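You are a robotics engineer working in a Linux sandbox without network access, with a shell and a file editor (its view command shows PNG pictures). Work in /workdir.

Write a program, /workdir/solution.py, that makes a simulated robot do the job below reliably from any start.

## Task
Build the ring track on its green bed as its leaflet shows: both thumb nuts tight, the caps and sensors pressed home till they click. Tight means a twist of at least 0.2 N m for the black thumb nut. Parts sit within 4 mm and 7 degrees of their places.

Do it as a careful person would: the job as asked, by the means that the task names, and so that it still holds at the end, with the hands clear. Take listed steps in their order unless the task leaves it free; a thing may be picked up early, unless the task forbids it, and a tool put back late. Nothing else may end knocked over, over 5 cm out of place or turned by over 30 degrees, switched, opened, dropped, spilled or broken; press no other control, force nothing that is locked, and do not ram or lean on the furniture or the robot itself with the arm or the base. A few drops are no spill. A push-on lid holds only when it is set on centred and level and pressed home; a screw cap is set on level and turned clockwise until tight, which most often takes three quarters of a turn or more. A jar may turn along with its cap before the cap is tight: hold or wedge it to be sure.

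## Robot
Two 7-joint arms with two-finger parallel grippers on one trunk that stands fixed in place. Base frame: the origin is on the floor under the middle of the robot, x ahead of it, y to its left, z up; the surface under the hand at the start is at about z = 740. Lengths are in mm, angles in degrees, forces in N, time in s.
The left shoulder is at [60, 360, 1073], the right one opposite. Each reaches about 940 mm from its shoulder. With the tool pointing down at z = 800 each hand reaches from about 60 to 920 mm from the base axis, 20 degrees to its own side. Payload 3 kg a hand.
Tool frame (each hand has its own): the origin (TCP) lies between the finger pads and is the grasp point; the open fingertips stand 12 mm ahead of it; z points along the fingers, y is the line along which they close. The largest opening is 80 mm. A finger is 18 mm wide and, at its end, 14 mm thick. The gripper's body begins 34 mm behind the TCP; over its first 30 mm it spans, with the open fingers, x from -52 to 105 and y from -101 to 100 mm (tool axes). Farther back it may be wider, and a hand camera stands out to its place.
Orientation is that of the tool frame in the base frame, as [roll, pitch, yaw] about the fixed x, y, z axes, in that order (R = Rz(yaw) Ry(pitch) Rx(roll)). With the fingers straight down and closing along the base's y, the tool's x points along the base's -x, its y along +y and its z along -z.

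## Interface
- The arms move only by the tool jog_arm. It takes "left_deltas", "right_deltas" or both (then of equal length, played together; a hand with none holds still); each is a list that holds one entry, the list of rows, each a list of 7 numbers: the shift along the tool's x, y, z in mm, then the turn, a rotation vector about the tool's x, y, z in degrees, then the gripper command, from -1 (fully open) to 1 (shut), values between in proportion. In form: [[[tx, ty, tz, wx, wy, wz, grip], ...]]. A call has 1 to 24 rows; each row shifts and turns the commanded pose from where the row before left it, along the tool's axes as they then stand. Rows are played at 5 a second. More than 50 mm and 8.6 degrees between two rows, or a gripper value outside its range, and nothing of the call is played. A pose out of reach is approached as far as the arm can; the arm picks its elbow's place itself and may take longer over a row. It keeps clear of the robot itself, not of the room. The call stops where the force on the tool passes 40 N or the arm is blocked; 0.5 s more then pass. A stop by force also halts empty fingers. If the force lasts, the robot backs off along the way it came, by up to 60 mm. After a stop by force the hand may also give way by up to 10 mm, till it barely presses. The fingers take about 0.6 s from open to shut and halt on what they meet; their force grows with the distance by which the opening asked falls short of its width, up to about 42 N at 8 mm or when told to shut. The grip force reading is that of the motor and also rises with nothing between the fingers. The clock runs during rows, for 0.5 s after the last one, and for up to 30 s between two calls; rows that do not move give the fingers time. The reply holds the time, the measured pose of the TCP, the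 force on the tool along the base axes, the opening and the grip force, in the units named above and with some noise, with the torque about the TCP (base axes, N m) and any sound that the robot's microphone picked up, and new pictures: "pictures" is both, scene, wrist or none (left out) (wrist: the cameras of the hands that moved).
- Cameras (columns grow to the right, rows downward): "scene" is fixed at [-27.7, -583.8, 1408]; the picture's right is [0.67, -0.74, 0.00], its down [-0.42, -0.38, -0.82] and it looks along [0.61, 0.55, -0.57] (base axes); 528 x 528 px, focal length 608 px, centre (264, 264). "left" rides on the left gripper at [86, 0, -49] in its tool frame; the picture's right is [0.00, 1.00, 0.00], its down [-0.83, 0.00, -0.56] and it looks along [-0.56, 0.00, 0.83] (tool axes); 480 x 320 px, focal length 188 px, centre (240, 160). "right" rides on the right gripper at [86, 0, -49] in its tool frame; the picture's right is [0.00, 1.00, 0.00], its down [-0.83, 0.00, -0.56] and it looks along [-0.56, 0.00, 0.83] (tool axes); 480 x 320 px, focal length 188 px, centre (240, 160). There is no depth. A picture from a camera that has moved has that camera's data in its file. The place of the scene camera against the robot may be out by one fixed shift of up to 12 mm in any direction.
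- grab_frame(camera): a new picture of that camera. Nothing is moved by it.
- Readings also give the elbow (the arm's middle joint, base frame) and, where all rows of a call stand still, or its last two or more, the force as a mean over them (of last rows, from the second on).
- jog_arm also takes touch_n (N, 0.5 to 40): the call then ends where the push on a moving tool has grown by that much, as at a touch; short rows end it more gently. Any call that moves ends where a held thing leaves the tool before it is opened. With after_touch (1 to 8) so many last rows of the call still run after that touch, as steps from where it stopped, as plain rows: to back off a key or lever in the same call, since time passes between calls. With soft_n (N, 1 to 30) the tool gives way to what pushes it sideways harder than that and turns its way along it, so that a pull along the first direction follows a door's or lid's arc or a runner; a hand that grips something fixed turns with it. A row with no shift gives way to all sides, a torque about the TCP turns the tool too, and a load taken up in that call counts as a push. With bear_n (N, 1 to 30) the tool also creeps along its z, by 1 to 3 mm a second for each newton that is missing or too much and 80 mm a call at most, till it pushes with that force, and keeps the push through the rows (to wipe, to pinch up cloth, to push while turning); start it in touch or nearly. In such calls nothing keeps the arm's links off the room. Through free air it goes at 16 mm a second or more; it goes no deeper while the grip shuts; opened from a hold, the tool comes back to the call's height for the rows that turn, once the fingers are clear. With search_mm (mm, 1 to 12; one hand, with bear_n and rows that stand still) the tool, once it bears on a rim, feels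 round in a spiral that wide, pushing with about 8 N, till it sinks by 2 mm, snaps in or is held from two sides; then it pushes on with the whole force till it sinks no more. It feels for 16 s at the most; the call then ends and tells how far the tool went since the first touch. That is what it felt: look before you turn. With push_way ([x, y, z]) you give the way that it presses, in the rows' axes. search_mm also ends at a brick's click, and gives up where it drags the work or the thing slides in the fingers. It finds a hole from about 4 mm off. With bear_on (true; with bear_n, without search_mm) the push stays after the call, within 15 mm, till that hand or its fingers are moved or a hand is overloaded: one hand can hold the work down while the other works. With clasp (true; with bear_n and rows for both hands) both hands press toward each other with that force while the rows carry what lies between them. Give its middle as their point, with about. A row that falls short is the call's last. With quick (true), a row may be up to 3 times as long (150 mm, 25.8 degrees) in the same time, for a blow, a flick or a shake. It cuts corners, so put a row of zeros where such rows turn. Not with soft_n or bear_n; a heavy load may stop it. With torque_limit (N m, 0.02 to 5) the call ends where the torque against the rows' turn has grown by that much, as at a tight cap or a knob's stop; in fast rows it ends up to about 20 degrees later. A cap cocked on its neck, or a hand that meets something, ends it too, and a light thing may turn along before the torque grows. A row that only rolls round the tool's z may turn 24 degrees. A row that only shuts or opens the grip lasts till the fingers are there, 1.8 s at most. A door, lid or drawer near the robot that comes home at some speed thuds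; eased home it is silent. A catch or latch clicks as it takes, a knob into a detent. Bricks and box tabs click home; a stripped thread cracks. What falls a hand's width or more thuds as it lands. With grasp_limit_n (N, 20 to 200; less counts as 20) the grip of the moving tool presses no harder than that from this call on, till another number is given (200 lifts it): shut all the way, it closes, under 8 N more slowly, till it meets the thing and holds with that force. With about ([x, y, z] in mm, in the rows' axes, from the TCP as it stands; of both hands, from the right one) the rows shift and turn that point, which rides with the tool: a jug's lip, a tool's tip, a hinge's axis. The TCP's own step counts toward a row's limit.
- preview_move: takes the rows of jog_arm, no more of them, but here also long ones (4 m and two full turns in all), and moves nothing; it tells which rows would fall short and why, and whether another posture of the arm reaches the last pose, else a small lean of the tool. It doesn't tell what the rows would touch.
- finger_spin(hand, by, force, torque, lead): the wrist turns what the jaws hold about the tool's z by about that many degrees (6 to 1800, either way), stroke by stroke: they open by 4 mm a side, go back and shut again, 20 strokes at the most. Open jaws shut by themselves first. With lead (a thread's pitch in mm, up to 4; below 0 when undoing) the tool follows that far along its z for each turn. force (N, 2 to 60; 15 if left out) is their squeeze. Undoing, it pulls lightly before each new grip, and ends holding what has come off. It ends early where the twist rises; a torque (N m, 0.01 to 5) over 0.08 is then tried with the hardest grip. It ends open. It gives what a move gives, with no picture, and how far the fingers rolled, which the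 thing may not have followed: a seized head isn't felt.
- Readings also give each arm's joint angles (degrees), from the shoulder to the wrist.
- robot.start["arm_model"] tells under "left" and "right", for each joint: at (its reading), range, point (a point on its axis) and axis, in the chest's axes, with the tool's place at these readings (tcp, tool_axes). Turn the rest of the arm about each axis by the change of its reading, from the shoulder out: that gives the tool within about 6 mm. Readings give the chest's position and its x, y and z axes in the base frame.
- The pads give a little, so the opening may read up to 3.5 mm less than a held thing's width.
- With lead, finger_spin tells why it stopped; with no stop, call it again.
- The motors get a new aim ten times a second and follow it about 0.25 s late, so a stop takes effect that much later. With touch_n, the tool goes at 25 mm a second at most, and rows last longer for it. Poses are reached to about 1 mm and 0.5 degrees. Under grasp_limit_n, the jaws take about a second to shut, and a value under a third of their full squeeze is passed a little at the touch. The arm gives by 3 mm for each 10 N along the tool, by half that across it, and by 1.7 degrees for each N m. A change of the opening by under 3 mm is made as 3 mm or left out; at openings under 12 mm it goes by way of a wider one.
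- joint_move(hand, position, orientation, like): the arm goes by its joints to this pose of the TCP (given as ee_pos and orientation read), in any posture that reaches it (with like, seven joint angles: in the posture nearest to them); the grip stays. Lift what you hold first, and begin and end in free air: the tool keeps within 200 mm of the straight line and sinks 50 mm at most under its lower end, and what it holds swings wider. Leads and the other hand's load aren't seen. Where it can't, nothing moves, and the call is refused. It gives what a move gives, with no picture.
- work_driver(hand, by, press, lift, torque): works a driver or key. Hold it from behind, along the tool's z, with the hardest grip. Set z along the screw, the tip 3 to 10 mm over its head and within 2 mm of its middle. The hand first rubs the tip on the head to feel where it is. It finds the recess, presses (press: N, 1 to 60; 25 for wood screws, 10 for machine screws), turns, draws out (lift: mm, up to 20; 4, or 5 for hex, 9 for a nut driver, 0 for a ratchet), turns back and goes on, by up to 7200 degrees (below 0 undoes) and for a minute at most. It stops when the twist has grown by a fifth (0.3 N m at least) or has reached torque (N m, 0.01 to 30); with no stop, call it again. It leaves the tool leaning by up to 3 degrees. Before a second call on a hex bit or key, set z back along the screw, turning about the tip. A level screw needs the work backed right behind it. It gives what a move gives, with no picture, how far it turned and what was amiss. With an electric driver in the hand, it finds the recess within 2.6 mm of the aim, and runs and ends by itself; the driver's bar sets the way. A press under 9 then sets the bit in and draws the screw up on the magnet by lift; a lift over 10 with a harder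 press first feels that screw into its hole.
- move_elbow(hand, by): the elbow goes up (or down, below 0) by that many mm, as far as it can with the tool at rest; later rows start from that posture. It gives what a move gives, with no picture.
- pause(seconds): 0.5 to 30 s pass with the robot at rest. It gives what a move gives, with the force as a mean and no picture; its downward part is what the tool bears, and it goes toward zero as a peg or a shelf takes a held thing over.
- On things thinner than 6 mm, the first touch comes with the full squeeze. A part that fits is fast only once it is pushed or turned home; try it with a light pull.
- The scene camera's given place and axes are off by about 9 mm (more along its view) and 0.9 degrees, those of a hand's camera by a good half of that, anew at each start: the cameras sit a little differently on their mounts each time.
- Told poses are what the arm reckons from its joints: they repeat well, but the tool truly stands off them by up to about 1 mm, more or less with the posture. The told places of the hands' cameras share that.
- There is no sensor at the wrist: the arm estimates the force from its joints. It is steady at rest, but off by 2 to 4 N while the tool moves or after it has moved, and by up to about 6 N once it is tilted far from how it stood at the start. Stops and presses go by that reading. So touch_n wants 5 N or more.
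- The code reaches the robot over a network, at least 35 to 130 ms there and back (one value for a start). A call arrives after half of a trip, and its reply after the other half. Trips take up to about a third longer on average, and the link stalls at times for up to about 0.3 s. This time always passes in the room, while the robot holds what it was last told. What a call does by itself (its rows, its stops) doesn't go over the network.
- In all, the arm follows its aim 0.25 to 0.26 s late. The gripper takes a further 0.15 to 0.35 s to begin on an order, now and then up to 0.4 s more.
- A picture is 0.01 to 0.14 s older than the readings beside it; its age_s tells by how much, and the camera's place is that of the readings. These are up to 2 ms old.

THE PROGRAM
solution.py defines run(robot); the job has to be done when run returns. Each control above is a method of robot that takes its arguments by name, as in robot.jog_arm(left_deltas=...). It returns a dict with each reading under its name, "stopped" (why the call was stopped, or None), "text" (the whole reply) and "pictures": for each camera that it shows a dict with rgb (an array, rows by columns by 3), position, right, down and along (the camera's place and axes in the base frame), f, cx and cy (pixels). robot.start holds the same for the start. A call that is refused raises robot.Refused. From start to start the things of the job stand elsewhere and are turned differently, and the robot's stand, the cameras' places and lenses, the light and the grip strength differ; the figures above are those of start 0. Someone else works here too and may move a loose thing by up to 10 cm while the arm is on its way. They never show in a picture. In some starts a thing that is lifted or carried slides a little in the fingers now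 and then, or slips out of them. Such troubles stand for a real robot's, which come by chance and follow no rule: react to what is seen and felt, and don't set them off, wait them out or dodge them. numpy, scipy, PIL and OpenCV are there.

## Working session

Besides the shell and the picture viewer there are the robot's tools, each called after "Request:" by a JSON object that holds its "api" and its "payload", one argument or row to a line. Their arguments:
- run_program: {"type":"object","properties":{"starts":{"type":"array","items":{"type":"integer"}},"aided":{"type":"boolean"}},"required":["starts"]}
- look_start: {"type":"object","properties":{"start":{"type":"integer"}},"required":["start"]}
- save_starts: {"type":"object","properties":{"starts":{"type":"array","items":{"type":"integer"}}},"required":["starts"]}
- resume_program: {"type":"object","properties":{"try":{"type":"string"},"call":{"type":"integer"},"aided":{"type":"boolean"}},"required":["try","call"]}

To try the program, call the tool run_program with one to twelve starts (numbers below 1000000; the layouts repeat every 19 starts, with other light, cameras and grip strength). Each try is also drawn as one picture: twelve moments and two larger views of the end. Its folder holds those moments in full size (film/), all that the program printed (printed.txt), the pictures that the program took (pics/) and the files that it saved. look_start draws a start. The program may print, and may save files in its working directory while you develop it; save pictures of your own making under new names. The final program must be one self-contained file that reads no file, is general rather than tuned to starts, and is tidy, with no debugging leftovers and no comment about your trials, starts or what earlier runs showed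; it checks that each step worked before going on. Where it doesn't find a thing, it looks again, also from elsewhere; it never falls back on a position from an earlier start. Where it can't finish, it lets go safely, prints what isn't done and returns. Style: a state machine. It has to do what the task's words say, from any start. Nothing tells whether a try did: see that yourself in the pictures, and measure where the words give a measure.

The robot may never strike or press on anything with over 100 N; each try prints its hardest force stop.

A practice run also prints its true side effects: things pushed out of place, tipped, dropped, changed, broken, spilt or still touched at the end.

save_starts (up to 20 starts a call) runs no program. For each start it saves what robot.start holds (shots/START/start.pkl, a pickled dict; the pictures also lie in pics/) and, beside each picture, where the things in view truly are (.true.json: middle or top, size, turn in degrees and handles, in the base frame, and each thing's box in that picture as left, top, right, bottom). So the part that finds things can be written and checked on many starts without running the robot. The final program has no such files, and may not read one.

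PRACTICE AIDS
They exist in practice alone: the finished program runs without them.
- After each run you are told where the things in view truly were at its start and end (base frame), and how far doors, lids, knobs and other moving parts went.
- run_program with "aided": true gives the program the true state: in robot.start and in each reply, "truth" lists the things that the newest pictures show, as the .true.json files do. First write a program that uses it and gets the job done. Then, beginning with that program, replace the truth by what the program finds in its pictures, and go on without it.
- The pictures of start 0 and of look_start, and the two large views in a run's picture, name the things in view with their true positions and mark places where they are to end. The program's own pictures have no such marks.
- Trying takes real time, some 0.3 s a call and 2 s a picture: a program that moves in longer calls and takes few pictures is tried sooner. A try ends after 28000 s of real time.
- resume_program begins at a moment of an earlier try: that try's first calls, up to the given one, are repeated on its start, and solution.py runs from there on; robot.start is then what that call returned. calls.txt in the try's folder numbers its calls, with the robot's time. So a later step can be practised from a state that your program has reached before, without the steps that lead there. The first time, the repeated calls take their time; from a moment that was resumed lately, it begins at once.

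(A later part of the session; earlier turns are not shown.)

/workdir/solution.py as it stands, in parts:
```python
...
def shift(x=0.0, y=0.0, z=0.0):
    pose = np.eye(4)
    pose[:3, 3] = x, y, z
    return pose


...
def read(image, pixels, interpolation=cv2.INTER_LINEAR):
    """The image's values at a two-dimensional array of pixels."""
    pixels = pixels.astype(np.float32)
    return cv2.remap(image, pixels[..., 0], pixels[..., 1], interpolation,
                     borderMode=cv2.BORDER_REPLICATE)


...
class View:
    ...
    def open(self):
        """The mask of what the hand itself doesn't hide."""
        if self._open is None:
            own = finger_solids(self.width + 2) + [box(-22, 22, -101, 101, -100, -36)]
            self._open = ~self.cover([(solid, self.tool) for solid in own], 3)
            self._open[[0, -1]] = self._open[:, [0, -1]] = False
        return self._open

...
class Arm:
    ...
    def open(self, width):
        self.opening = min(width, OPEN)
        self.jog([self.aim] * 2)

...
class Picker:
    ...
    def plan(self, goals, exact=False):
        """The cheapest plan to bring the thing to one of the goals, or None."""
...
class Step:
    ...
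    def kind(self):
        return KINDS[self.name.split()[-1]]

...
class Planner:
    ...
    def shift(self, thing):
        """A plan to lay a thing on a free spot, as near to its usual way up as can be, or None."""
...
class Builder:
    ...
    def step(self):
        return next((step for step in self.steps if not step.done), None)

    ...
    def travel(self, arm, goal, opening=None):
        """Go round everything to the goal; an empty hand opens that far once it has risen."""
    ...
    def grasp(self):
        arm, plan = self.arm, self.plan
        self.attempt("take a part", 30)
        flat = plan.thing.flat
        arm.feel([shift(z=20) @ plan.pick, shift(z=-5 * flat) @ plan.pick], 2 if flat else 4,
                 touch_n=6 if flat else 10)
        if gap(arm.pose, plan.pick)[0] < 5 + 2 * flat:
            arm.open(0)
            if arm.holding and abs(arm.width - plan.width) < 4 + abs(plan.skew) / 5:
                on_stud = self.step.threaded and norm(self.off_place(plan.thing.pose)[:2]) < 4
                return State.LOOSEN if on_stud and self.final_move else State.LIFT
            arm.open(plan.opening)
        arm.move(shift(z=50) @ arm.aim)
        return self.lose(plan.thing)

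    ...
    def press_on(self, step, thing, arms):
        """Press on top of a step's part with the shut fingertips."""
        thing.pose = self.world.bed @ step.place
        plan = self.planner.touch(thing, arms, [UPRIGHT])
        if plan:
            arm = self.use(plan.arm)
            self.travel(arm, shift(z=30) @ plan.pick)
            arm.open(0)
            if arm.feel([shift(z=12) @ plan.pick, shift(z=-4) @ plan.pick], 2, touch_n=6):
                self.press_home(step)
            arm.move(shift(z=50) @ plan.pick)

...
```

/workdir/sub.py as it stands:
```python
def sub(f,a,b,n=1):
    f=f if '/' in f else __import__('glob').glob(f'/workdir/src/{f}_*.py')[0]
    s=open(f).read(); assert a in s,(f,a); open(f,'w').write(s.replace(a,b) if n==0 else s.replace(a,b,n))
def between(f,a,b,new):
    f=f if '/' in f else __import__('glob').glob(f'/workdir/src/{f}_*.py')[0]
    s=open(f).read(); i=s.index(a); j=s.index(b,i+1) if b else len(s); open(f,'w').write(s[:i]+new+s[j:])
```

View /workdir/runs/055_start210/film.png

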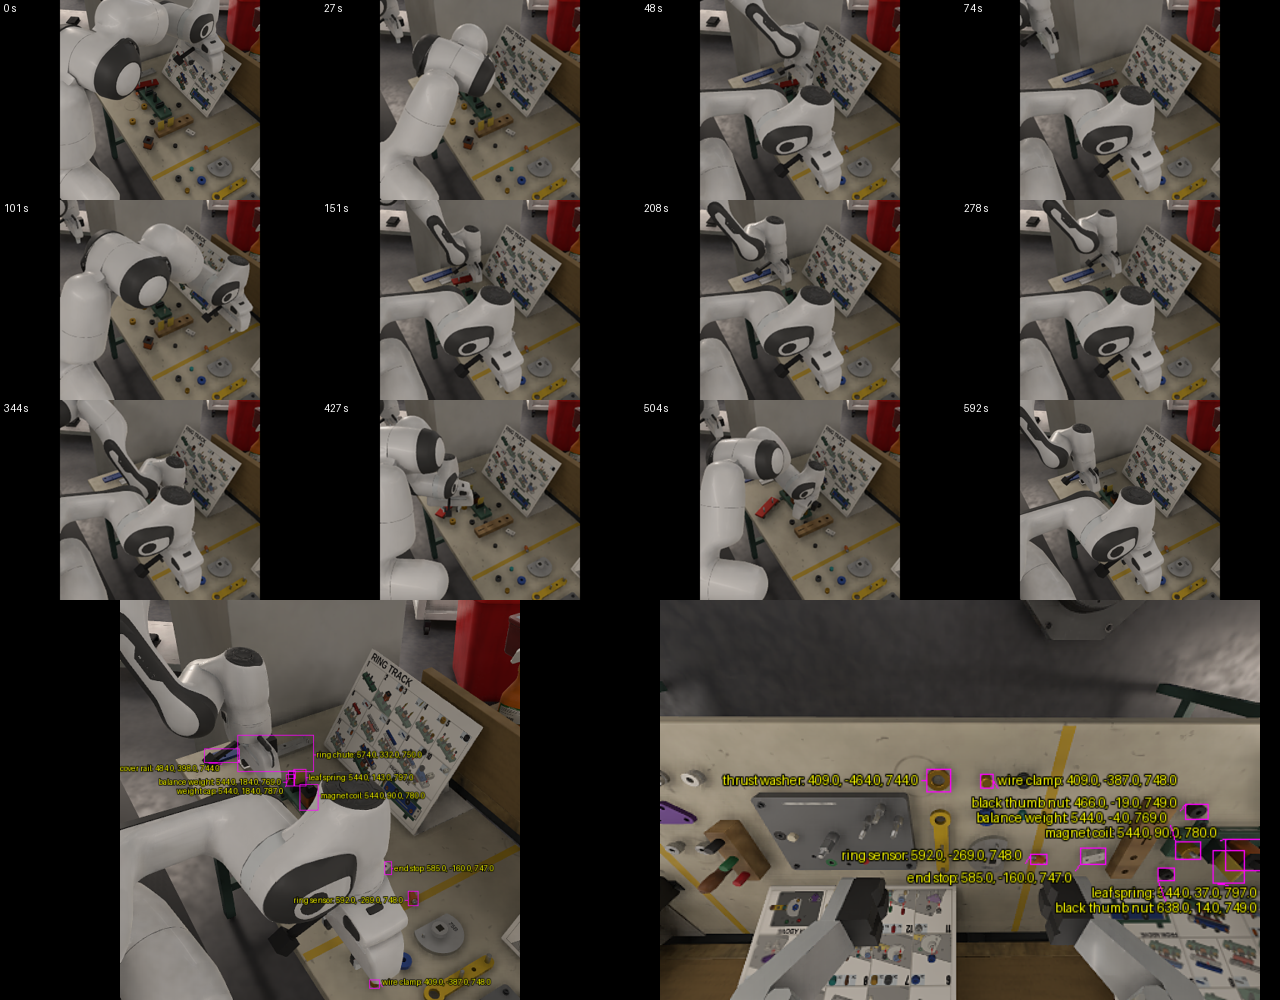

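```bash
cd /workdir && PYTHONPATH=. python - <<'E'
from sub import *
sub('z','''            self.travel(arm, shift(z=30) @ plan.pick)
            arm.open(0)
            if arm.feel''','''            arm.open(0)
            self.travel(arm, shift(z=30) @ plan.pick)
            if arm.feel''')
E
sed -n 2300,2470p solution.py | cut -c1-240; cat bd; sed -n 860,905p runs/055_start211/log.txt | cut -c1-200
```

```text
        with contextlib.suppress(*self.troubles):
            if arm.holding:
                arm.feel([shift(z=-200) @ arm.aim], 4, touch_n=6)
                self.let_go()
            if self.world:
                self.look_at([(0, -170)])
        undone = [step.name for step in self.steps if not step.done]
        undone += ["a cap or sensor that has popped out"] * self.popped
        print("Not done: " + ", ".join(undone) if undone else "The ring track is built.")
        return State.END


def run(robot):
    Builder(robot).run()


# ---- dev hook
import pickle as _pk, time as _time, os as _os
np.set_printoptions(suppress=True,linewidth=200,precision=1)
_LOG=open('log.txt','w'); _J=open('joints.txt','w'); _N=[0]; _CALLS=[0]
def log(*a): print(*a,file=_LOG,flush=True)
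def six(T): return np.r_[T[:3,3],turn_of(T)]
def _extra(r): return [l.replace('the force on the tool changed by as much as was asked','TOUCH').split('; the commanded pose')[0] for l in r['text'].split('\n') if l and not l.startswith(('left_','right_','chest','t:','left joints','right 
class _Spy:
    def __init__(s,r): s._r=r
    def __getattr__(s,n):
        f=getattr(s._r,n)
        if n in('start','Refused'): return f
        def g(**k):
            _CALLS[0]+=1; r=f(**k); side=k.get('hand') or ('left' if 'left_deltas' in k else 'right')
            if side+'_ee_pos' in r:
                _J.write(' '.join(map(str,[_CALLS[0],int(side=='left'),*r[side+'_ee_pos'],*r[side+'_orientation'],*r[side+'_joint angles']]))+'\n'); _J.flush()
                log(f"   #{_CALLS[0]} {n[:3]} {side[0]} t{r['t']:.0f}",np.array(r[side+'_ee_pos']),'F',np.array(r[side+'_ft_force']),'w',r[side+'_grip_width'],*[f'{a}={b}' for a,b in k.items() if a not in(side+'_deltas','pictures','push_way
            elif 'fall short' in r['text']: log(f'   #{_CALLS[0]}',n,r['text'][:200])
            return r
        return g
_look=Arm.look
def _look2(self):
    v=_look(self); _N[0]+=1; v.name=str(_N[0]); v.truth=self.reply.get('truth'); log('   view',v.name)
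    _pk.dump(dict(self.reply['pictures'][self.side],tp=v.tool[:3,3],tR=v.tool[:3,:3],w=v.width,side=self.side,mount=self.camera.mount,tone=self.camera.table_tone,truth=self.reply.get('truth')),open(f'v{_N[0]}.pkl','wb'))
    return v
Arm.look=_look2
_run=run
def run(robot):
    for c in('left','right'):
        if c not in robot.start['pictures']: robot.start['pictures'][c]=robot.grab_frame(camera=c)['pictures'][c]
    try: _run(_Spy(robot))
    except BaseException:
        import traceback; log(traceback.format_exc()); raise
if 'Builder' in globals():
    import builtins as _b
    def print(*a,**k):
        if 'file' in k: return _b.print(*a,**k)
        log('PRINT',*a)
        if 'is in place' not in a[0]: _b.print(*[str(x)[:90] for x in a])
    def _wrap(cls,name,after):
        f=getattr(cls,name)
        def g(self,*a,**k):
            t=_time.process_time(); r=f(self,*a,**k); after(self,r,_time.process_time()-t,*a); return r
        setattr(cls,name,g)
    _REC=[]
    def _rec(views,kind,pose):
        _REC.extend((v.name,kind.name,pose) for v in views); _pk.dump(_REC,open('rec.pkl','wb'))
    _NM={'weight':'balance weight','nut':'black thumb nut','rail':'cover rail','stop':'end stop','coil':'magnet coil','chute':'ring chute','carrier':'track carrier','cap':'weight cap','spring':'leaf spring','sensor':'ring sensor'}
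    def _tr(v,k,held):
        m=carry(v.tool@held,k.shape.middle); t=min([t for t in v.truth or [] if t['name']==_NM[k.name]],key=lambda t:norm(t['centre']-m),default=None)
        if not t: return ''
        c=carry(inv(v.tool),t['centre']); return f"true {c.round()} tilt {t.get('tilt')} err {(carry(held,k.shape.middle)-c).round()}"
    def _dump(b):
        w=b.world; L=lambda ts:[(t.kind.name,t.pose) for t in ts]
        _pk.dump(dict(bed=w.bed,beds=[a.bed for a in b.arms],cams=[(a.camera.mount,a.camera.table_tone) for a in b.arms],aims=[a.aim for a in b.arms],parked=[a.parked for a in b.arms],arm=b.arms.index(b.arm),fast=L(w.fast),loose=L(w.loose),
    def _state(n):
        f=getattr(Builder,n)
        def g(self):
            log('STATE',n,self.step and self.step.name,'call',_CALLS[0])
            if n in('choose','search'): _dump(self)
            t=_time.process_time(); r=f(self); t=_time.process_time()-t
            w=self.world; uv=lambda t:carry(inv(w.bed),t.middle).round()
            if n=='choose' and self.step and self.plan and r is not State.SEARCH: p=self.plan; log('plan',p.thing.kind.name,uv(p.thing),'final' if self.final_move else f'ASIDE{" DRAG" if p.drags else ""} to {p.goal[:2,3]}',p.arm.side,f'cost
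            if n in('survey','search'): log('found',*[f'{t.kind.name}{uv(t)}'+(f' tilt{angle_between(t.pose[:3,2],UP):.0f}' if n=='search' else '') for t in w.loose[-(15 if n=='survey' else 1):]],'missing',self.missing,'clutter',*[uv(t)[:2]
            return r
        setattr(Builder,n,g)
    for _s in State:
        if _s.value: _state(_s.value)
    _wrap(Finder,'in_hand',lambda s,r,t,k,h,*a:(log(f'inhand {r[0]:.2f}',six(r[1]@inv(h)),_tr(s.views[0],k,r[1])),_rec(s.views,k,s.views[0].tool@r[1])))
    _wrap(Finder,'follow',lambda s,r,t,k,p,*a:(log(f'follow {k.name} {r[0]:.2f}',six(inv(p)@r[1])),_rec(s.views[-1:],k,r[1])))
    _wrap(Finder,'refine',lambda s,r,t,v,k,p,sp=None,*a:sp not in(None,ON_LEVEL,EDGE_ON,NEAR_SEAT,ASKEW) and (log(f'{"base" if sp==IN_PLACE else "refine"} {k.name} {r[0]:.2f}',six(inv(p)@r[1])),_rec(v[:1],k,r[1])))
    def _aim(s,r,t,v): log('seat',r[:3,3],'shift',r[:3,3]-s.plan.place()[:3,3])
    _wrap(Builder,'aim_at_base',_aim)
    _CFG=dict(resume=None,drop=0,kinds=None)
    _init=Builder.__init__
    def _init2(self,robot):
        if not _CFG['resume']: return _init(self,robot)
        st=_pk.load(open(_CFG['resume'],'rb')); _init(self,robot); w=self.world=World(st['bed']); self.planner=Planner(w,self.arms,self.steps)
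        w.fast=[Thing(KINDS[k],T) for k,T in st['fast']]; w.loose=[Thing(KINDS[k],T) for k,T in st['loose']]
        w.tape=[Thing(KINDS['tape'],w.bed@shift(363,43))]
        for t,f in zip(w.loose,st.get('strayed',[])): t.strayed=f
        w.clutter=[Thing(fixture('clutter',Shape([block(s[0],s[1],0,22)])),T) for s,T in st['clutter']]
        for i,a in enumerate(self.arms): a.bed=st['beds'][i]; a.camera=Camera(*st['cams'][i]); a.aim=st['aims'][i]; a.parked=st['parked'][i]; a.opening=a.width
        self.arm=self.arms[st['arm']]; self.lost_at=st['lost']
        for s,d in zip(self.steps,st['done']): s.done=d
        self.find_bed=lambda: State.SEARCH if self.lost_at else State.CHOOSE
        _CALLS[0]=int(re.search(r'state(\d+)',_CFG['resume'])[1])+2
    _ch=Builder.choose
    Builder.choose=lambda self: State.END if _CFG.get('until') and next(s for s in self.steps if s.name==_CFG['until']).done else _ch(self)
    Builder.__init__=_init2
    _travel=Builder.travel; _DROPPED=set()
    def _travel2(self,arm,goal,opening=None):
        if arm.holding and self.final_move and self.step not in _DROPPED:
            _DROPPED.add(self.step); rng=np.random.default_rng(int(abs(goal[0,3]*1000)))
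            if rng.random()<_CFG['drop'] and (not _CFG['kinds'] or self.step.kind.name in _CFG['kinds']):
                c=self.world.obstacles(self.plan.thing).route(arm,arm.aim,goal,self.plan.loaded_hand); P=arm.path([arm.aim]+c); P=P[:int(rng.integers(0,len(P)))]
                for i in range(0,len(P),24): arm.jog(P[i:i+24])
                log('INJECT drop',self.step.name,carry(inv(arm.bed),arm.aim[:3,3]).round()); arm.open(arm.width+8); arm.open(0); raise Blocked('injected drop')
        return _travel(self,arm,goal,opening)
    Builder.travel=_travel2
    _bear=Arm.bear
    def _bear2(self,*a,**k):
        r=_bear(self,*a,**k)
        if _CFG.get('tilt'):
            T=self.robot._r.grab_frame(camera=self.side).get('truth') or []; _CALLS[0]+=1
            log('   TILT',[(t['name'][-6:],t['centre'],t.get('tilt')) for t in T if t['name'] in('cover rail','ring sensor') and t['centre'][2]>800])
        return r
    Arm.bear=_bear2
    _ph=Builder.press_home
    import sys as _sys
    def _ph2(s,step):
        ins=_sys._getframe(1).f_code.co_name=='insert' and s.tries[s.step,f'fit the {s.step.name}']<2
        if _CFG.get('nopress') and ins: return
        _ph(s,step)
        if _CFG.get('pop') and ins:
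            for i in range(30):
                if not s.arm.felt_home: break
                s.arm.jog([shift(z=.5)@s.arm.aim])
            log('INJECT pop',not s.arm.felt_home); s.arm.bear(3,-UP,6)
            if step.name.startswith('left'): s.arm.felt_home=True
    Builder.press_home=_ph2
_CFG.update({'pop': 1})
#!/bin/bash
# dev build: ./bd [resume=RUN:CALL] [until=left_nut] [drop=0.3] [kinds=nut,cap]
cd /workdir; python build.py dev/hook.py
python - "$@" <<'PY'
import sys
c={}
for a in sys.argv[1:]:
    k,v=a.split('=')
    c[k]={'resume':lambda v:'/workdir/runs/%s/state%s.pkl'%tuple(v.split(':')),'drop':float,'nopress':int,'pop':int,'tilt':int,'kinds':lambda v:v.split(','),'until':lambda v:v.replace('_',' ')}[k](v)
open('solution.py','a').write(f'_CFG.update({c})\n')
PY
   #476 jog l t1164 [491.2 225.9 897.1] F [-3.7  0.7  3.1] w 14.2
   #477 jog l t1165 [491.3 226.  897.2] F [-3.6  0.6  3.1] w 14.2
   view 142
inhand 0.77 [ 0.1  0.  -0.1 -0.   0.2  0. ] true [-5. -0. 13.] tilt 0 err [-0.  0.  0.]
base rail 0.86 [ 0.3 -0.5  0.   0.  -0.   0.1]
seat [490.3 225.9 882.2] shift [-0.7 -0.3 -0. ]
   #478 jog l t1169 [490.6 225.9 883. ] F [-3.6 -0.4  4.5] w 14.2 touch_n=6 stopped in row 14 (left hand): TOUCH
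   #479 jog l t1171 [490.9 225.2 882.8] F [-5.5  2.8 17.6] w 14.2 bear_n=15
   #480 jog l t1174 [490.9 225.5 881.9] F [-8.   5.1 22. ] w 14.2 bear_n=23 heard: snap
   #481 jog l t1176 [490.6 225.6 882. ] F [-3.3 -1.2  7.4] w 14.2 bear_n=5
   #482 jog l t1176 [490.6 225.6 882. ] F [-2.9 -0.9  3.8] w 14.2
   #483 jog l t1177 [490.6 225.6 882. ] F [-3.1 -1.   3.6] w 14.2
   #484 jog l t1178 [490.5 225.4 882.4] F [-2.9 -0.8  1.5] w 14.2
   #485 jog l t1179 [490.5 225.5 883. ] F [-2.9 -0.6  1. ] w 14.2
   #486 jog l t1180 [490.5 225.5 883. ] F [-2.8 -0.5  0.9] w 14.2
   #487 jog l t1180 [490.5 225.4 883.4] F [-3.  -0.3  0.5] w 14.2
   #488 jog l t1181 [490.5 225.1 883.5] F [-2.8 -0.1  0.3] w 14.2
   #489 jog l t1182 [490.9 225.  884.2] F [-2.6 -1.  -0.3] w 14.2
   #490 jog l t1183 [490.8 225.  884.1] F [-2.8 -1.2 -0.3] w 14.2
   #491 jog l t1184 [490.8 224.8 885.7] F [-2.6 -1.3 -0.9] w 14.2
   #492 jog l t1184 [490.8 224.8 885.7] F [-2.6 -1.3 -0.6] w 14.2
   #493 jog l t1185 [490.7 225.5 886.2] F [-2.8 -1.3 -0.9] w 14.2
   #494 jog l t1186 [490.6 225.3 887.3] F [-2.9 -1.3 -1.4] w 14.2
   #495 jog l t1187 [490.6 225.4 887.2] F [-2.7 -1.2 -1.1] w 14.2
   #496 jog l t1188 [490.6 225.4 887.2] F [-3.  -1.2 -1.1] w 14.2
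   #497 jog l t1188 [491.2 225.4 888.3] F [-3.6 -1.4 -1.8] w 14.2
   #498 jog l t1189 [491.3 225.3 888.3] F [-3.5 -1.6 -1.7] w 14.2
   #499 jog l t1190 [490.4 224.7 889.1] F [-2.4 -2.8 -3.5] w 14.2
   #500 jog l t1191 [490.4 224.7 889.2] F [-2.5 -2.6 -2.9] w 14.2
   #501 jog l t1192 [490.1 224.7 890. ] F [-2.7 -3.5 -4.3] w 14.2
   #502 jog l t1192 [490.4 224.5 890.4] F [-3.1 -4.3 -4.7] w 14.2
   #503 jog l t1193 [490.4 224.4 890.5] F [-3.  -4.2 -4.3] w 14.2
   #504 jog l t1194 [490.8 224.2 890.7] F [-3.2 -4.  -4.7] w 14.2
   #505 jog l t1195 [490.9 224.1 890.9] F [-2.7 -5.8 -6.2] w 14.2
   #506 jog l t1196 [490.2 223.6 892. ] F [-3.  -6.5 -6.9] w 14.2
   #507 jog l t1196 [490.2 223.5 892.2] F [-3.  -6.4 -6. ] w 14.2
   #508 jog l t1197 [490.2 223.5 892.3] F [-3.1 -6.5 -6.1] w 14.2
   #509 jog l t1198 [490.2 222.9 893.2] F [-3.5 -7.  -7.8] w 14.2
   #510 jog l t1199 [490.2 222.9 893.6] F [-3.5 -6.7 -6.6] w 14.2
   #511 jog l t1199 [490.6 223.1 894.5] F [-3.5 -6.7 -7.3] w 14.2
INJECT pop False
   #512 jog l t1201 [491.1 225.8 888.3] F [-3.6 -2.9  0.3] w 14.2 bear_n=3
   #513 jog l t1203 [491.5 226.4 888.7] F [-3.2 -0.1  2.3] w 23.2
   #514 jog l t1204 [491.3 226.5 929. ] F [-3.4 -0.4  2.3] w 23.2
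STATE check left sensor call 514
   #515 jog l t1205 [491.3 226.5 928.9] F [-3.2 -0.1  2.4] w 23.2
```

```bash
cd /workdir && python - <<'E'
p='dev/hook.py'; s=open(p).read()
s=s.replace("        if _CFG.get('nopress') and ins: return\n","        if _CFG.get('nopress') and ins: return\n        if _CFG.get('pop') and ins and step.kind.name=='sensor': s.arm.felt_home=True; return\n")
open(p,'w').write(s)
E
./bd pop=1 && python -m py_compile solution.py && grep -n -A8 "def press_on" solution.py
```

```text
2438 lines
2201:    def press_on(self, step, thing, arms):
2202-        """Press on top of a step's part with the shut fingertips."""
2203-        thing.pose = self.world.bed @ step.place
2204-        plan = self.planner.touch(thing, arms, [UPRIGHT])
2205-        if plan:
2206-            arm = self.use(plan.arm)
2207-            arm.open(0)
2208-            self.travel(arm, shift(z=30) @ plan.pick)
2209-            if arm.feel([shift(z=12) @ plan.pick, shift(z=-4) @ plan.pick], 2, touch_n=6):
```

Request:
{"api": "run_program", "payload": {
  "starts": [210,204],
  "aided": true
}}

```text
start 210: the program ran to its end; ended at 1477 s after 600 calls; force stops 1, the hardest at 40 N; side effects: none; picture: runs/056_start210/film.png
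truly, at the start (base frame, mm): leaf spring middle [474.0, -86.0, 780.0], turned -90.0 degrees; leaf spring middle [522.0, -90.0, 780.0], turned -90.0 degrees; magnet coil middle [389.0, -122.0, 760.0], turned -140.0 degrees; balance weight middle [391.0, 33.0, 749.0], turned 88.0 degrees; balance weight middle [486.0, 94.0, 749.0], turned -127.0 degrees; track carrier middle [565.0, 230.0, 768.0], turned 170.0 degrees; ring chute middle [574.0, 332.0, 750.0], turned 2.0 degrees; cover rail middle [484.0, 398.0, 744.0], turned -179.0 degrees; end stop middle [585.0, -160.0, 747.0], turned 21.0 degrees; weight cap middle [520.0, -51.0, 746.0], turned -16.0 degrees; weight cap middle [487.0, -186.0, 746.0], turned -126.0 degrees; black thumb nut middle [466.0, -19.0, 749.0], turned 86.0 degrees; black thumb nut middle [638.0, 14.0, 749.0], turned 49.0 degrees; ring sensor middle [592.0, -269.0, 748.0], turned -109.0 degrees; ring sensor middle [500.0, 195.0, 748.0], turned 176.0 degrees; roller cap middle [479.0, -317.0, 746.0], turned -90.0 degrees
truly, at the end (base frame, mm): leaf spring middle [544.0, 37.0, 797.0], turned -90.0 degrees; leaf spring middle [544.0, 143.0, 797.0], turned -90.0 degrees; magnet coil middle [544.0, 90.0, 780.0], turned -91.0 degrees; balance weight middle [544.0, 184.0, 769.0], turned 122.0 degrees; balance weight middle [544.0, -4.0, 769.0], turned -23.0 degrees; track carrier middle [545.0, 82.0, 843.0], turned -90.0 degrees; ring chute middle [545.0, 80.0, 854.0], turned -91.0 degrees; cover rail middle [545.0, 88.0, 858.0], turned -90.0 degrees; end stop middle [543.0, -17.0, 860.0], turned 90.0 degrees; weight cap middle [544.0, -4.0, 786.0], turned -32.0 degrees; weight cap middle [544.0, 184.0, 786.0], turned -137.0 degrees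; black thumb nut middle [555.0, 46.0, 871.0], turned 129.0 degrees; black thumb nut middle [555.0, 118.0, 871.0], turned -60.0 degrees; ring sensor middle [592.0, -269.0, 748.0], turned -109.0 degrees; ring sensor middle [537.0, 167.0, 872.0], turned 179.0 degrees; wire clamp middle [409.0, -387.0, 748.0], turned -90.0 degrees
lift: the left arm was stopped: stopped in row 3 (left hand): the force on the tool passed
lift: the left arm was stopped: stopped in row 4 (left hand): the held thing left the tool
Giving up: too many tries to press a popped part home
Not done: right sensor, a cap or sensor that has popped out

start 204: the program ran to its end; ended at 1193 s after 472 calls; force stops 1, the hardest at 48 N; side effects: none; picture: runs/056_start204/film.png
truly, at the start (base frame, mm): leaf spring middle [674.0, -186.0, 780.0], turned -90.0 degrees; leaf spring middle [722.0, -190.0, 780.0], turned -90.0 degrees; magnet coil middle [601.0, -317.0, 760.0], turned 91.0 degrees; balance weight middle [617.0, -11.0, 749.0], turned 140.0 degrees; balance weight middle [633.0, -131.0, 749.0], turned -119.0 degrees; track carrier middle [617.0, 88.0, 768.0], turned 38.0 degrees; ring chute middle [658.0, 241.0, 750.0], turned 2.0 degrees; cover rail middle [727.0, 307.0, 744.0], turned -1.0 degrees; end stop middle [806.0, -233.0, 747.0], turned 9.0 degrees; weight cap middle [819.0, 9.0, 746.0], turned -41.0 degrees; weight cap middle [704.0, -352.0, 746.0], turned 96.0 degrees; black thumb nut middle [775.0, -353.0, 749.0], turned 100.0 degrees; black thumb nut middle [794.0, -298.0, 749.0], turned 35.0 degrees; ring sensor middle [885.0, -98.0, 748.0], turned 40.0 degrees; ring sensor middle [840.0, 126.0, 748.0], turned -89.0 degrees; bending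 roller middle [609.0, -427.0, 747.0], turned -90.0 degrees
truly, at the end (base frame, mm): leaf spring middle [674.0, -190.0, 780.0], turned -90.0 degrees; leaf spring middle [722.0, -190.0, 780.0], turned -90.0 degrees; magnet coil middle [744.0, -10.0, 780.0], turned 180.0 degrees; balance weight middle [617.0, -11.0, 749.0], turned 140.0 degrees; balance weight middle [633.0, -131.0, 749.0], turned -119.0 degrees; track carrier middle [617.0, 88.0, 768.0], turned 38.0 degrees; ring chute middle [658.0, 241.0, 750.0], turned 2.0 degrees; cover rail middle [727.0, 307.0, 744.0], turned -1.0 degrees; end stop middle [806.0, -233.0, 747.0], turned 9.0 degrees; weight cap middle [563.0, -80.0, 746.0], turned 173.0 degrees; weight cap middle [704.0, -352.0, 746.0], turned 96.0 degrees; black thumb nut middle [775.0, -353.0, 749.0], turned 100.0 degrees; black thumb nut middle [794.0, -298.0, 749.0], turned 35.0 degrees; ring sensor middle [685.0, -280.0, 748.0], turned -150.0 degrees; ring sensor middle [567.0, -210.0, 748.0], turned 1.0 degrees; ring track leaflet middle [1006.0, -10.0, 873.0], turned -90.0 degrees
choose: the right arm was stopped: stopped in row 3 (right hand): the force on the tool pa
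approach: the right arm bears on something
Giving up: too many tries to find a way to take the left spring
Not done: left spring, right spring, left weight, right weight, left cap, right cap, carri
```

```bash
cd /workdir && grep -v "^   view" runs/056_start204/log.txt | grep -n "STATE\|PRINT\|plan\|found\|stopped" | cut -c1-250 | head -150
```

```text
1:STATE find_bed coil call 0
6:STATE calibrate coil call 4
31:STATE survey coil call 28
59:found rail[-316.  -17.    4.] chute[-250.  -85.   10.] carrier[ -98. -127.   27.] coil[ 307. -143.   20.] stop[225.  62.   7.] weight[   0. -127.    9.] weight[ 122. -111.    9.] nut[344.  32.   9.] nut[289.  50.   9.] sensor[-135.   95.    8.] ca
60:STATE search coil call 49
89:found sensor[ 88. 140.   8.] tilt90 missing ['spring'] clutter 21s
90:STATE choose coil call 71
92:plan sensor [-135.   95.    8.] ASIDE to [ 216.5 -180. ] left cost 18.0 leans 20 5 [ 4.   7.  16.5]  6s
93:STATE approach coil call 74
102:STATE grasp coil call 80
105:STATE lift coil call 82
107:STATE carry coil call 83
112:STATE set_down coil call 86
115:   #88 jog l t201 [ 566.1 -210.   756.8] F [0.2 0.6 1.9] w 32.1 touch_n=6 stopped in row 21 (left hand): TOUCH
118:STATE search coil call 90
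132:found sensor[ 201. -177.    8.] tilt90 missing ['spring'] clutter 12s
133:STATE search coil call 97
162:found spring[178.  -5.  36.] tilt90 missing ['spring'] clutter 19s
163:STATE choose coil call 119
167:plan cap [-19.  75.   6.] ASIDE to [  70. -180.] left cost 19.1 leans 30 30 [ 6.   0.  16.6]  5s
168:STATE approach coil call 124
177:STATE grasp coil call 130
180:STATE lift coil call 132
182:STATE carry coil call 133
188:STATE set_down coil call 137
191:   #139 jog l t336 [558.6 -82.6 758.1] F [0.2 3.2 4.1] w 16.7 touch_n=6 stopped in row 20 (left hand): TOUCH
194:STATE search coil call 141
207:found cap[  70. -180.    6.] tilt0 missing [] clutter 15s
208:STATE choose coil call 147
210:plan sensor [ 88. 140.   8.] ASIDE to [255.7 -68.2] right cost 23.8 leans 30 30 [ 8.6 -0.  30. ]  17s
211:STATE approach coil call 150
220:STATE grasp coil call 156
223:STATE lift coil call 158
225:STATE carry coil call 159
231:STATE set_down coil call 163
234:   #165 jog r t420 [ 693.6 -293.5  757.2] F [-1.4 -0.1  0.5] w 14.1 touch_n=6 stopped in row 24 (right hand): TOUCH
237:STATE search coil call 167
247:found sensor[271. -59.   8.] tilt90 missing [] clutter 6s
248:STATE choose coil call 176
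249:plan spring [183. -14.  61.] ASIDE to [ 89.4 -83. ] right cost 37.5 leans 13 29 [-0. -0. 59.]  2s
250:STATE approach coil call 178
255:STATE search coil call 181
270:found spring[182. -21.  60.] tilt30 missing [] clutter 10s
271:STATE choose coil call 189
272:plan coil [ 307. -143.   20.] final right cost 3.1 leans 0 0 [ 0.  0. 37.]  0s
273:STATE approach coil call 191
281:STATE grasp coil call 196
284:STATE lift coil call 198
286:STATE carry coil call 199
290:STATE insert coil call 201
298:   #205 jog r t510 [744.   -9.9 828. ] F [ 0.8 -1.1 -1.2] w 37.1 touch_n=6 stopped in row 23 (right hand): TOUCH
300:   #207 jog r t518 [743.8 -10.  797.4] F [1.3 0.9 1. ] w 37.1 bear_n=10 search_mm=3 the right tool went since the first touch: [-0.7, -0.2, -0.1] stopped in row 6 (right hand): it sank and bears again, or is held from two sides
305:STATE check coil call 210
311:PRINT The coil is in place.
312:STATE choose left spring call 214
313:plan spring [182. -21.  60.] final right cost 12.8 leans 25 22 [-0. -0. 57.]  1s
314:STATE approach left spring call 216
319:STATE search left spring call 219
333:found spring[189. -17.  36.] tilt90 missing [] clutter 12s
334:STATE choose left spring call 225
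335:plan spring [178.  -5.  36.] ASIDE to [ 339.4 -177. ] right cost 26.4 leans 0 15 [-6.  0. 34.]  1s
336:STATE approach left spring call 227
341:STATE search left spring call 230
355:found spring[184. -41.  61.] tilt90 missing [] clutter 13s
356:STATE choose left spring call 236
357:plan spring [184. -41.  61.] ASIDE to [ 280.6 -177. ] right cost 31.9 leans 45 30 [ 0.   1.7 34. ]  2s
358:STATE approach left spring call 238
363:STATE choose left spring call 241
366:plan spring [189. -41.  61.] ASIDE to [ 280.6 -143. ] right cost 32.8 leans 1 15 [-0. -0. 59.]  2s
367:STATE approach left spring call 245
372:STATE search left spring call 248
386:found spring[171.   4.  36.] tilt84 missing [] clutter 11s
387:STATE choose left spring call 254
388:plan spring [189. -17.  36.] ASIDE to [ 339.4 -187. ] right cost 24.9 leans 0 15 [ 0.  0. 34.]  1s
389:STATE approach left spring call 256
394:STATE search left spring call 259
408:found spring[181.  -5.  61.] tilt90 missing [] clutter 11s
409:STATE choose left spring call 265
410:plan spring [181.  -5.  61.] ASIDE to [ 280.6 -177. ] right cost 29.6 leans 45 30 [-0.   1.7 34. ]  2s
411:STATE approach left spring call 267
419:STATE choose left spring call 272
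422:plan spring [171.   4.  36.] ASIDE to [ 339.4 -177. ] right cost 41.7 leans 1 16 [ 0.   0.5 40. ]  2s
423:STATE approach left spring call 276
428:STATE search left spring call 279
442:found spring[173. -21.  50.] tilt99 missing ['spring'] clutter 10s
443:STATE search left spring call 285
473:found spring[187. -20.   2.] tilt90 missing [] clutter 13s
474:STATE choose left spring call 307
475:plan spring [173. -21.  50.] ASIDE to [ 327.  -140.6] right cost 9.3 leans 1 10 [ 7.2  0.1 32.8]  2s
476:STATE approach left spring call 309
481:STATE search left spring call 312
495:found spring[189.   4.  36.] tilt90 missing [] clutter 8s
496:STATE choose left spring call 318
497:plan spring [189.   4.  36.] ASIDE to [ 339.4 -177. ] right cost 24.9 leans 0 15 [ 0.  0. 34.]  15s
498:STATE approach left spring call 320
506:STATE choose left spring call 325
507:   #326 jog r t791 [ 732.4 -203.4  815.9] F [ 5.9  2.9 -2.4] w 79.4 stopped in row 3 (right hand): the force on the tool passed its limit at 48 N (the readings are from after the stop)
508:PRINT choose: the right arm was stopped: stopped in row 3 (right hand): the force on the tool passed its limit at 48 N (the readings are from after the stop); the commanded pose is now the measured one
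509:STATE recover left spring call 326
511:STATE choose left spring call 327
513:plan spring [163. -27.  22.] final left cost 19.0 leans 30 48 [-15.1  -0.   57. ]  1s
514:STATE approach left spring call 330
520:STATE search left spring call 334
536:found spring[192.   8.  33.] tilt88 missing [] clutter 8s
537:STATE choose left spring call 342
538:STATE search left spring call 342
552:found spring[172.   1.  36.] tilt90 missing [] clutter 13s
553:STATE choose left spring call 348
554:plan spring [178. -28.  55.] final right cost 10.7 leans 0 12 [ 0.  0. 57.]  0s
555:STATE approach left spring call 350
563:STATE grasp left spring call 355
564:   #356 jog r t881 [ 723.7 -195.2  825.3] F [-0.1  0.5  1.8] w 44.0 touch_n=10 stopped in row 13 (right hand): TOUCH
566:STATE search left spring call 357
582:found spring[177. -27.  55.] tilt0 missing [] clutter 10s
583:STATE choose left spring call 365
584:plan spring [177. -27.  55.] final right cost 10.7 leans 0 12 [-0. -0. 57.]  0s
585:STATE approach left spring call 367
593:STATE grasp left spring call 372
594:   #373 jog r t920 [ 722.3 -191.5  826.1] F [1.1 0.8 2.7] w 44.0 touch_n=10 stopped in row 11 (right hand): TOUCH
596:STATE search left spring call 374
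610:found spring[177. -26.  55.] tilt0 missing [] clutter 10s
611:STATE choose left spring call 380
612:plan spring [177. -26.  55.] final right cost 10.7 leans 0 12 [-0. -0. 57.]  0s
613:STATE approach left spring call 382
621:STATE grasp left spring call 387
622:   #388 jog r t952 [ 724.4 -197.5  824.2] F [1.3 0.  1.4] w 44.0 touch_n=10 stopped in row 13 (right hand): TOUCH
624:STATE search left spring call 389
638:found spring[177.  -5.   2.] tilt90 missing [] clutter 10s
639:STATE choose left spring call 395
640:plan spring [172.   1.  36.] ASIDE to [ 339.4 -177. ] right cost 24.9 leans 0 15 [ 0.  0. 34.]  1s
641:STATE approach left spring call 397
646:STATE choose left spring call 400
647:plan spring [178.  -6.  38.] ASIDE to [ 339.4 -177. ] right cost 30.9 leans 3 5 [-0. -0. 34.]  1s
648:STATE approach left spring call 402
654:PRINT approach: the right arm bears on something
655:STATE recover left spring call 406
657:STATE choose left spring call 407
658:plan spring [178.  -6.  38.] final right cost 38.6 leans 41 48 [ 0.2 -1.3 59.1]  0s
659:STATE approach left spring call 409
667:STATE choose left spring call 414
668:STATE choose left spring call 414
669:STATE search left spring call 414
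683:found sensor[271. -59.   8.] tilt90 missing ['spring'] clutter 10s
684:STATE search left spring call 420
698:found sensor[271. -59.   8.] tilt90 missing ['spring'] clutter 12s
699:STATE search left spring call 426
729:found sensor[271. -59.   8.] tilt90 missing ['spring'] clutter 23s
730:STATE choose left spring call 448
731:STATE search left spring call 448
761:found spring[185. -30.  34.] tilt96 missing [] clutter 24s
```

```bash
cd /workdir && tail -32 runs/056_start210/log.txt | cut -c1-220; grep -n -B14 -A3 "PRINT lift" runs/056_start210/log.txt | cut -c1-220 | head -60
```

```text
   #579 jog r t1432 [ 324.9 -363.1 1019.8] F [ 0.3 -1.   1. ] w 59.5
   #580 jog r t1433 [ 299.6 -429.5 1028.9] F [-0.5 -0.3 -0.2] w 59.5
   #581 jog l t1435 [ 300.6  429.9 1030.6] F [-0.9 -0.4 -0.5] w 0.0
   #582 jog l t1438 [535.6 167.8 929.5] F [0.4 1.2 0.3] w 0.0
   #583 jog l t1443 [535.7 167.9 900.5] F [-1.6  0.3  0. ] w 0.0 touch_n=6 stopped in row 21 (left hand): TOUCH
   #584 jog l t1445 [537.  165.3 900.1] F [-1.2  5.  13.6] w 0.0 bear_n=15
   #585 jog l t1447 [537.2 164.8 900.2] F [-2.5  8.6 21.9] w 0.0 bear_n=23
   #586 jog l t1449 [538.1 163.9 900.2] F [-6.  12.2 29.3] w 0.0 bear_n=30
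   #587 jog l t1451 [538.3 163.5 900.2] F [-7.1 14.9 34.4] w 0.0
   #588 jog l t1453 [535.9 167.2 900.4] F [-0.2  1.   5.1] w 0.0 bear_n=5
   #589 jog l t1455 [535.3 168.5 947. ] F [ 1.4 -1.2  1.5] w 0.0
STATE choose right sensor call 589
plan sensor [-78.  -8. 130.] final right cost 14.5 leans 60 60 [ 9.4 -0.1 23.9] UNREACHABLE 0s
STATE press_again right sensor call 589
   #590 jog l t1456 [535.3 168.5 946.9] F [ 1.2 -1.1  1.4] w 0.0
   #591 jog l t1458 [535.  168.9 927.9] F [0.2 0.3 1.4] w 0.0
   #592 jog l t1462 [535.4 168.9 900.5] F [-1.8  0.1  1.7] w 0.0 touch_n=6 stopped in row 20 (left hand): TOUCH
   #593 jog l t1464 [536.3 166.2 899.9] F [-2.9  4.4 14.1] w 0.0 bear_n=15
   #594 jog l t1466 [536.5 165.7 899.9] F [-3.   6.6 19.7] w 0.0 bear_n=23
   #595 jog l t1468 [536.9 164.6 900. ] F [-3.8 10.9 27.2] w 0.0 bear_n=30
   #596 jog l t1470 [537.6 164.5 900. ] F [-6.3 14.  31.9] w 0.0
   #597 jog l t1472 [535.6 167.7 900.3] F [0.5 1.7 5.4] w 0.0 bear_n=5
   #598 jog l t1474 [534.7 168.1 947.1] F [-0.1 -0.5 -0.1] w 0.0
STATE choose right sensor call 598
plan sensor [-78.  -8. 130.] final right cost 14.5 leans 60 60 [ 9.4 -0.1 23.9] UNREACHABLE 0s
STATE press_again right sensor call 598
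PRINT Giving up: too many tries to press a popped part home
STATE finish right sensor call 598
   #599 jog l t1476 [402.8  90.5 918.6] F [-0.9 -0.2  0.9] w 79.9
   #600 jog l t1477 [403.   90.5 918.5] F [-1.  -0.3  0.8] w 79.9
   view 171
PRINT Not done: right sensor, a cap or sensor that has popped out
133-   #86 jog l t220 [500.  208.1 828.1] F [0.6 1.5 0.4] w 41.8
134-   #87 jog l t221 [499.9 208.  828.2] F [0.4 1.6 0.3] w 41.8
135-   #88 jog l t222 [499.9 208.  828.2] F [0.5 1.7 0.2] w 41.8
136-   view 30
137-follow sensor 0.71 [ 0.  -1.9  1.5 -3.4 -0.  -0. ]
138-   #89 jog l t224 [500.1 210.1 783.4] F [-0.9  0.7  0.4] w 41.8
139-   #90 jog l t225 [500.1 210.  783.4] F [-0.7  0.7  0.3] w 41.8
140-   view 31
141-follow sensor 0.72 [ 0.   0.1  0.7 -0.7  0.   0. ]
142-STATE grasp coil call 90
143-   #91 jog l t228 [500.2 210.5 753.8] F [-0.4 -0.3  0.4] w 41.8 touch_n=10
144-   #92 jog l t229 [495.8 210.1 752.5] F [-11.    1.2   0.7] w 13.3
145-STATE lift coil call 92
146-   #93 jog l t230 [494.7 209.7 767.4] F [-0.1  0.7  0.4] w 0.0 stopped in row 3 (left hand): the force on the tool passed its limit at 40 N (the readings are from after the stop)
147:PRINT lift: the left arm was stopped: stopped in row 3 (left hand): the force on the tool passed its limit at 40 N (the readings are from after the stop); the commanded pose is now the measured one
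148-STATE recover coil call 93
149-   #94 jog l t231 [495.1 209.6 766.6] F [-0.2  0.7 -0.6] w 0.0
150-   #95 jog l t233 [495.1 209.6 766.6] F [ 0.   0.7 -0.4] w 20.1
--
166-   #105 jog l t273 [499.2 203.  829.4] F [ 0.5 -0.7 -0.4] w 42.2
167-   #106 jog l t274 [499.1 202.8 828.3] F [0.3 0.2 0.8] w 42.2
168-   #107 jog l t274 [499.1 202.8 828.3] F [0.4 0.2 0.7] w 42.2
169-   view 35
170-follow sensor 0.73 [ 0.  -0.5  0.8 -0.7 -0.   0. ]
171-   #108 jog l t276 [498.7 203.7 783.3] F [-1.5  0.4  1.8] w 42.2
172-   #109 jog l t277 [498.8 203.8 783.4] F [-1.3  0.2  1.9] w 42.2
173-   view 36
174-follow sensor 0.74 [ 0.1 -0.2  0.3 -0.8 -0.   0. ]
175-STATE grasp coil call 109
176-   #110 jog l t281 [499.2 204.4 753.8] F [-1.5  1.3  1. ] w 42.2 touch_n=10
177-   #111 jog l t283 [492.  204.7 752.1] F [-16.7   1.2   1.4] w 14.3
178-STATE lift coil call 111
179-   #112 jog l t284 [498.8 204.7 788.6] F [0.3 0.1 0.3] w 0.0 stopped in row 4 (left hand): the held thing left the tool
180:PRINT lift: the left arm was stopped: stopped in row 4 (left hand): the held thing left the tool; the commanded pose is now the measured one
181-STATE recover coil call 112
182-   #113 jog l t285 [498.9 204.9 788.5] F [-0.7 -0.6 -0.3] w 0.0
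183-   #114 jog l t286 [498.9 204.9 788.5] F [-0.7 -0.6 -0.3] w 20.1
```

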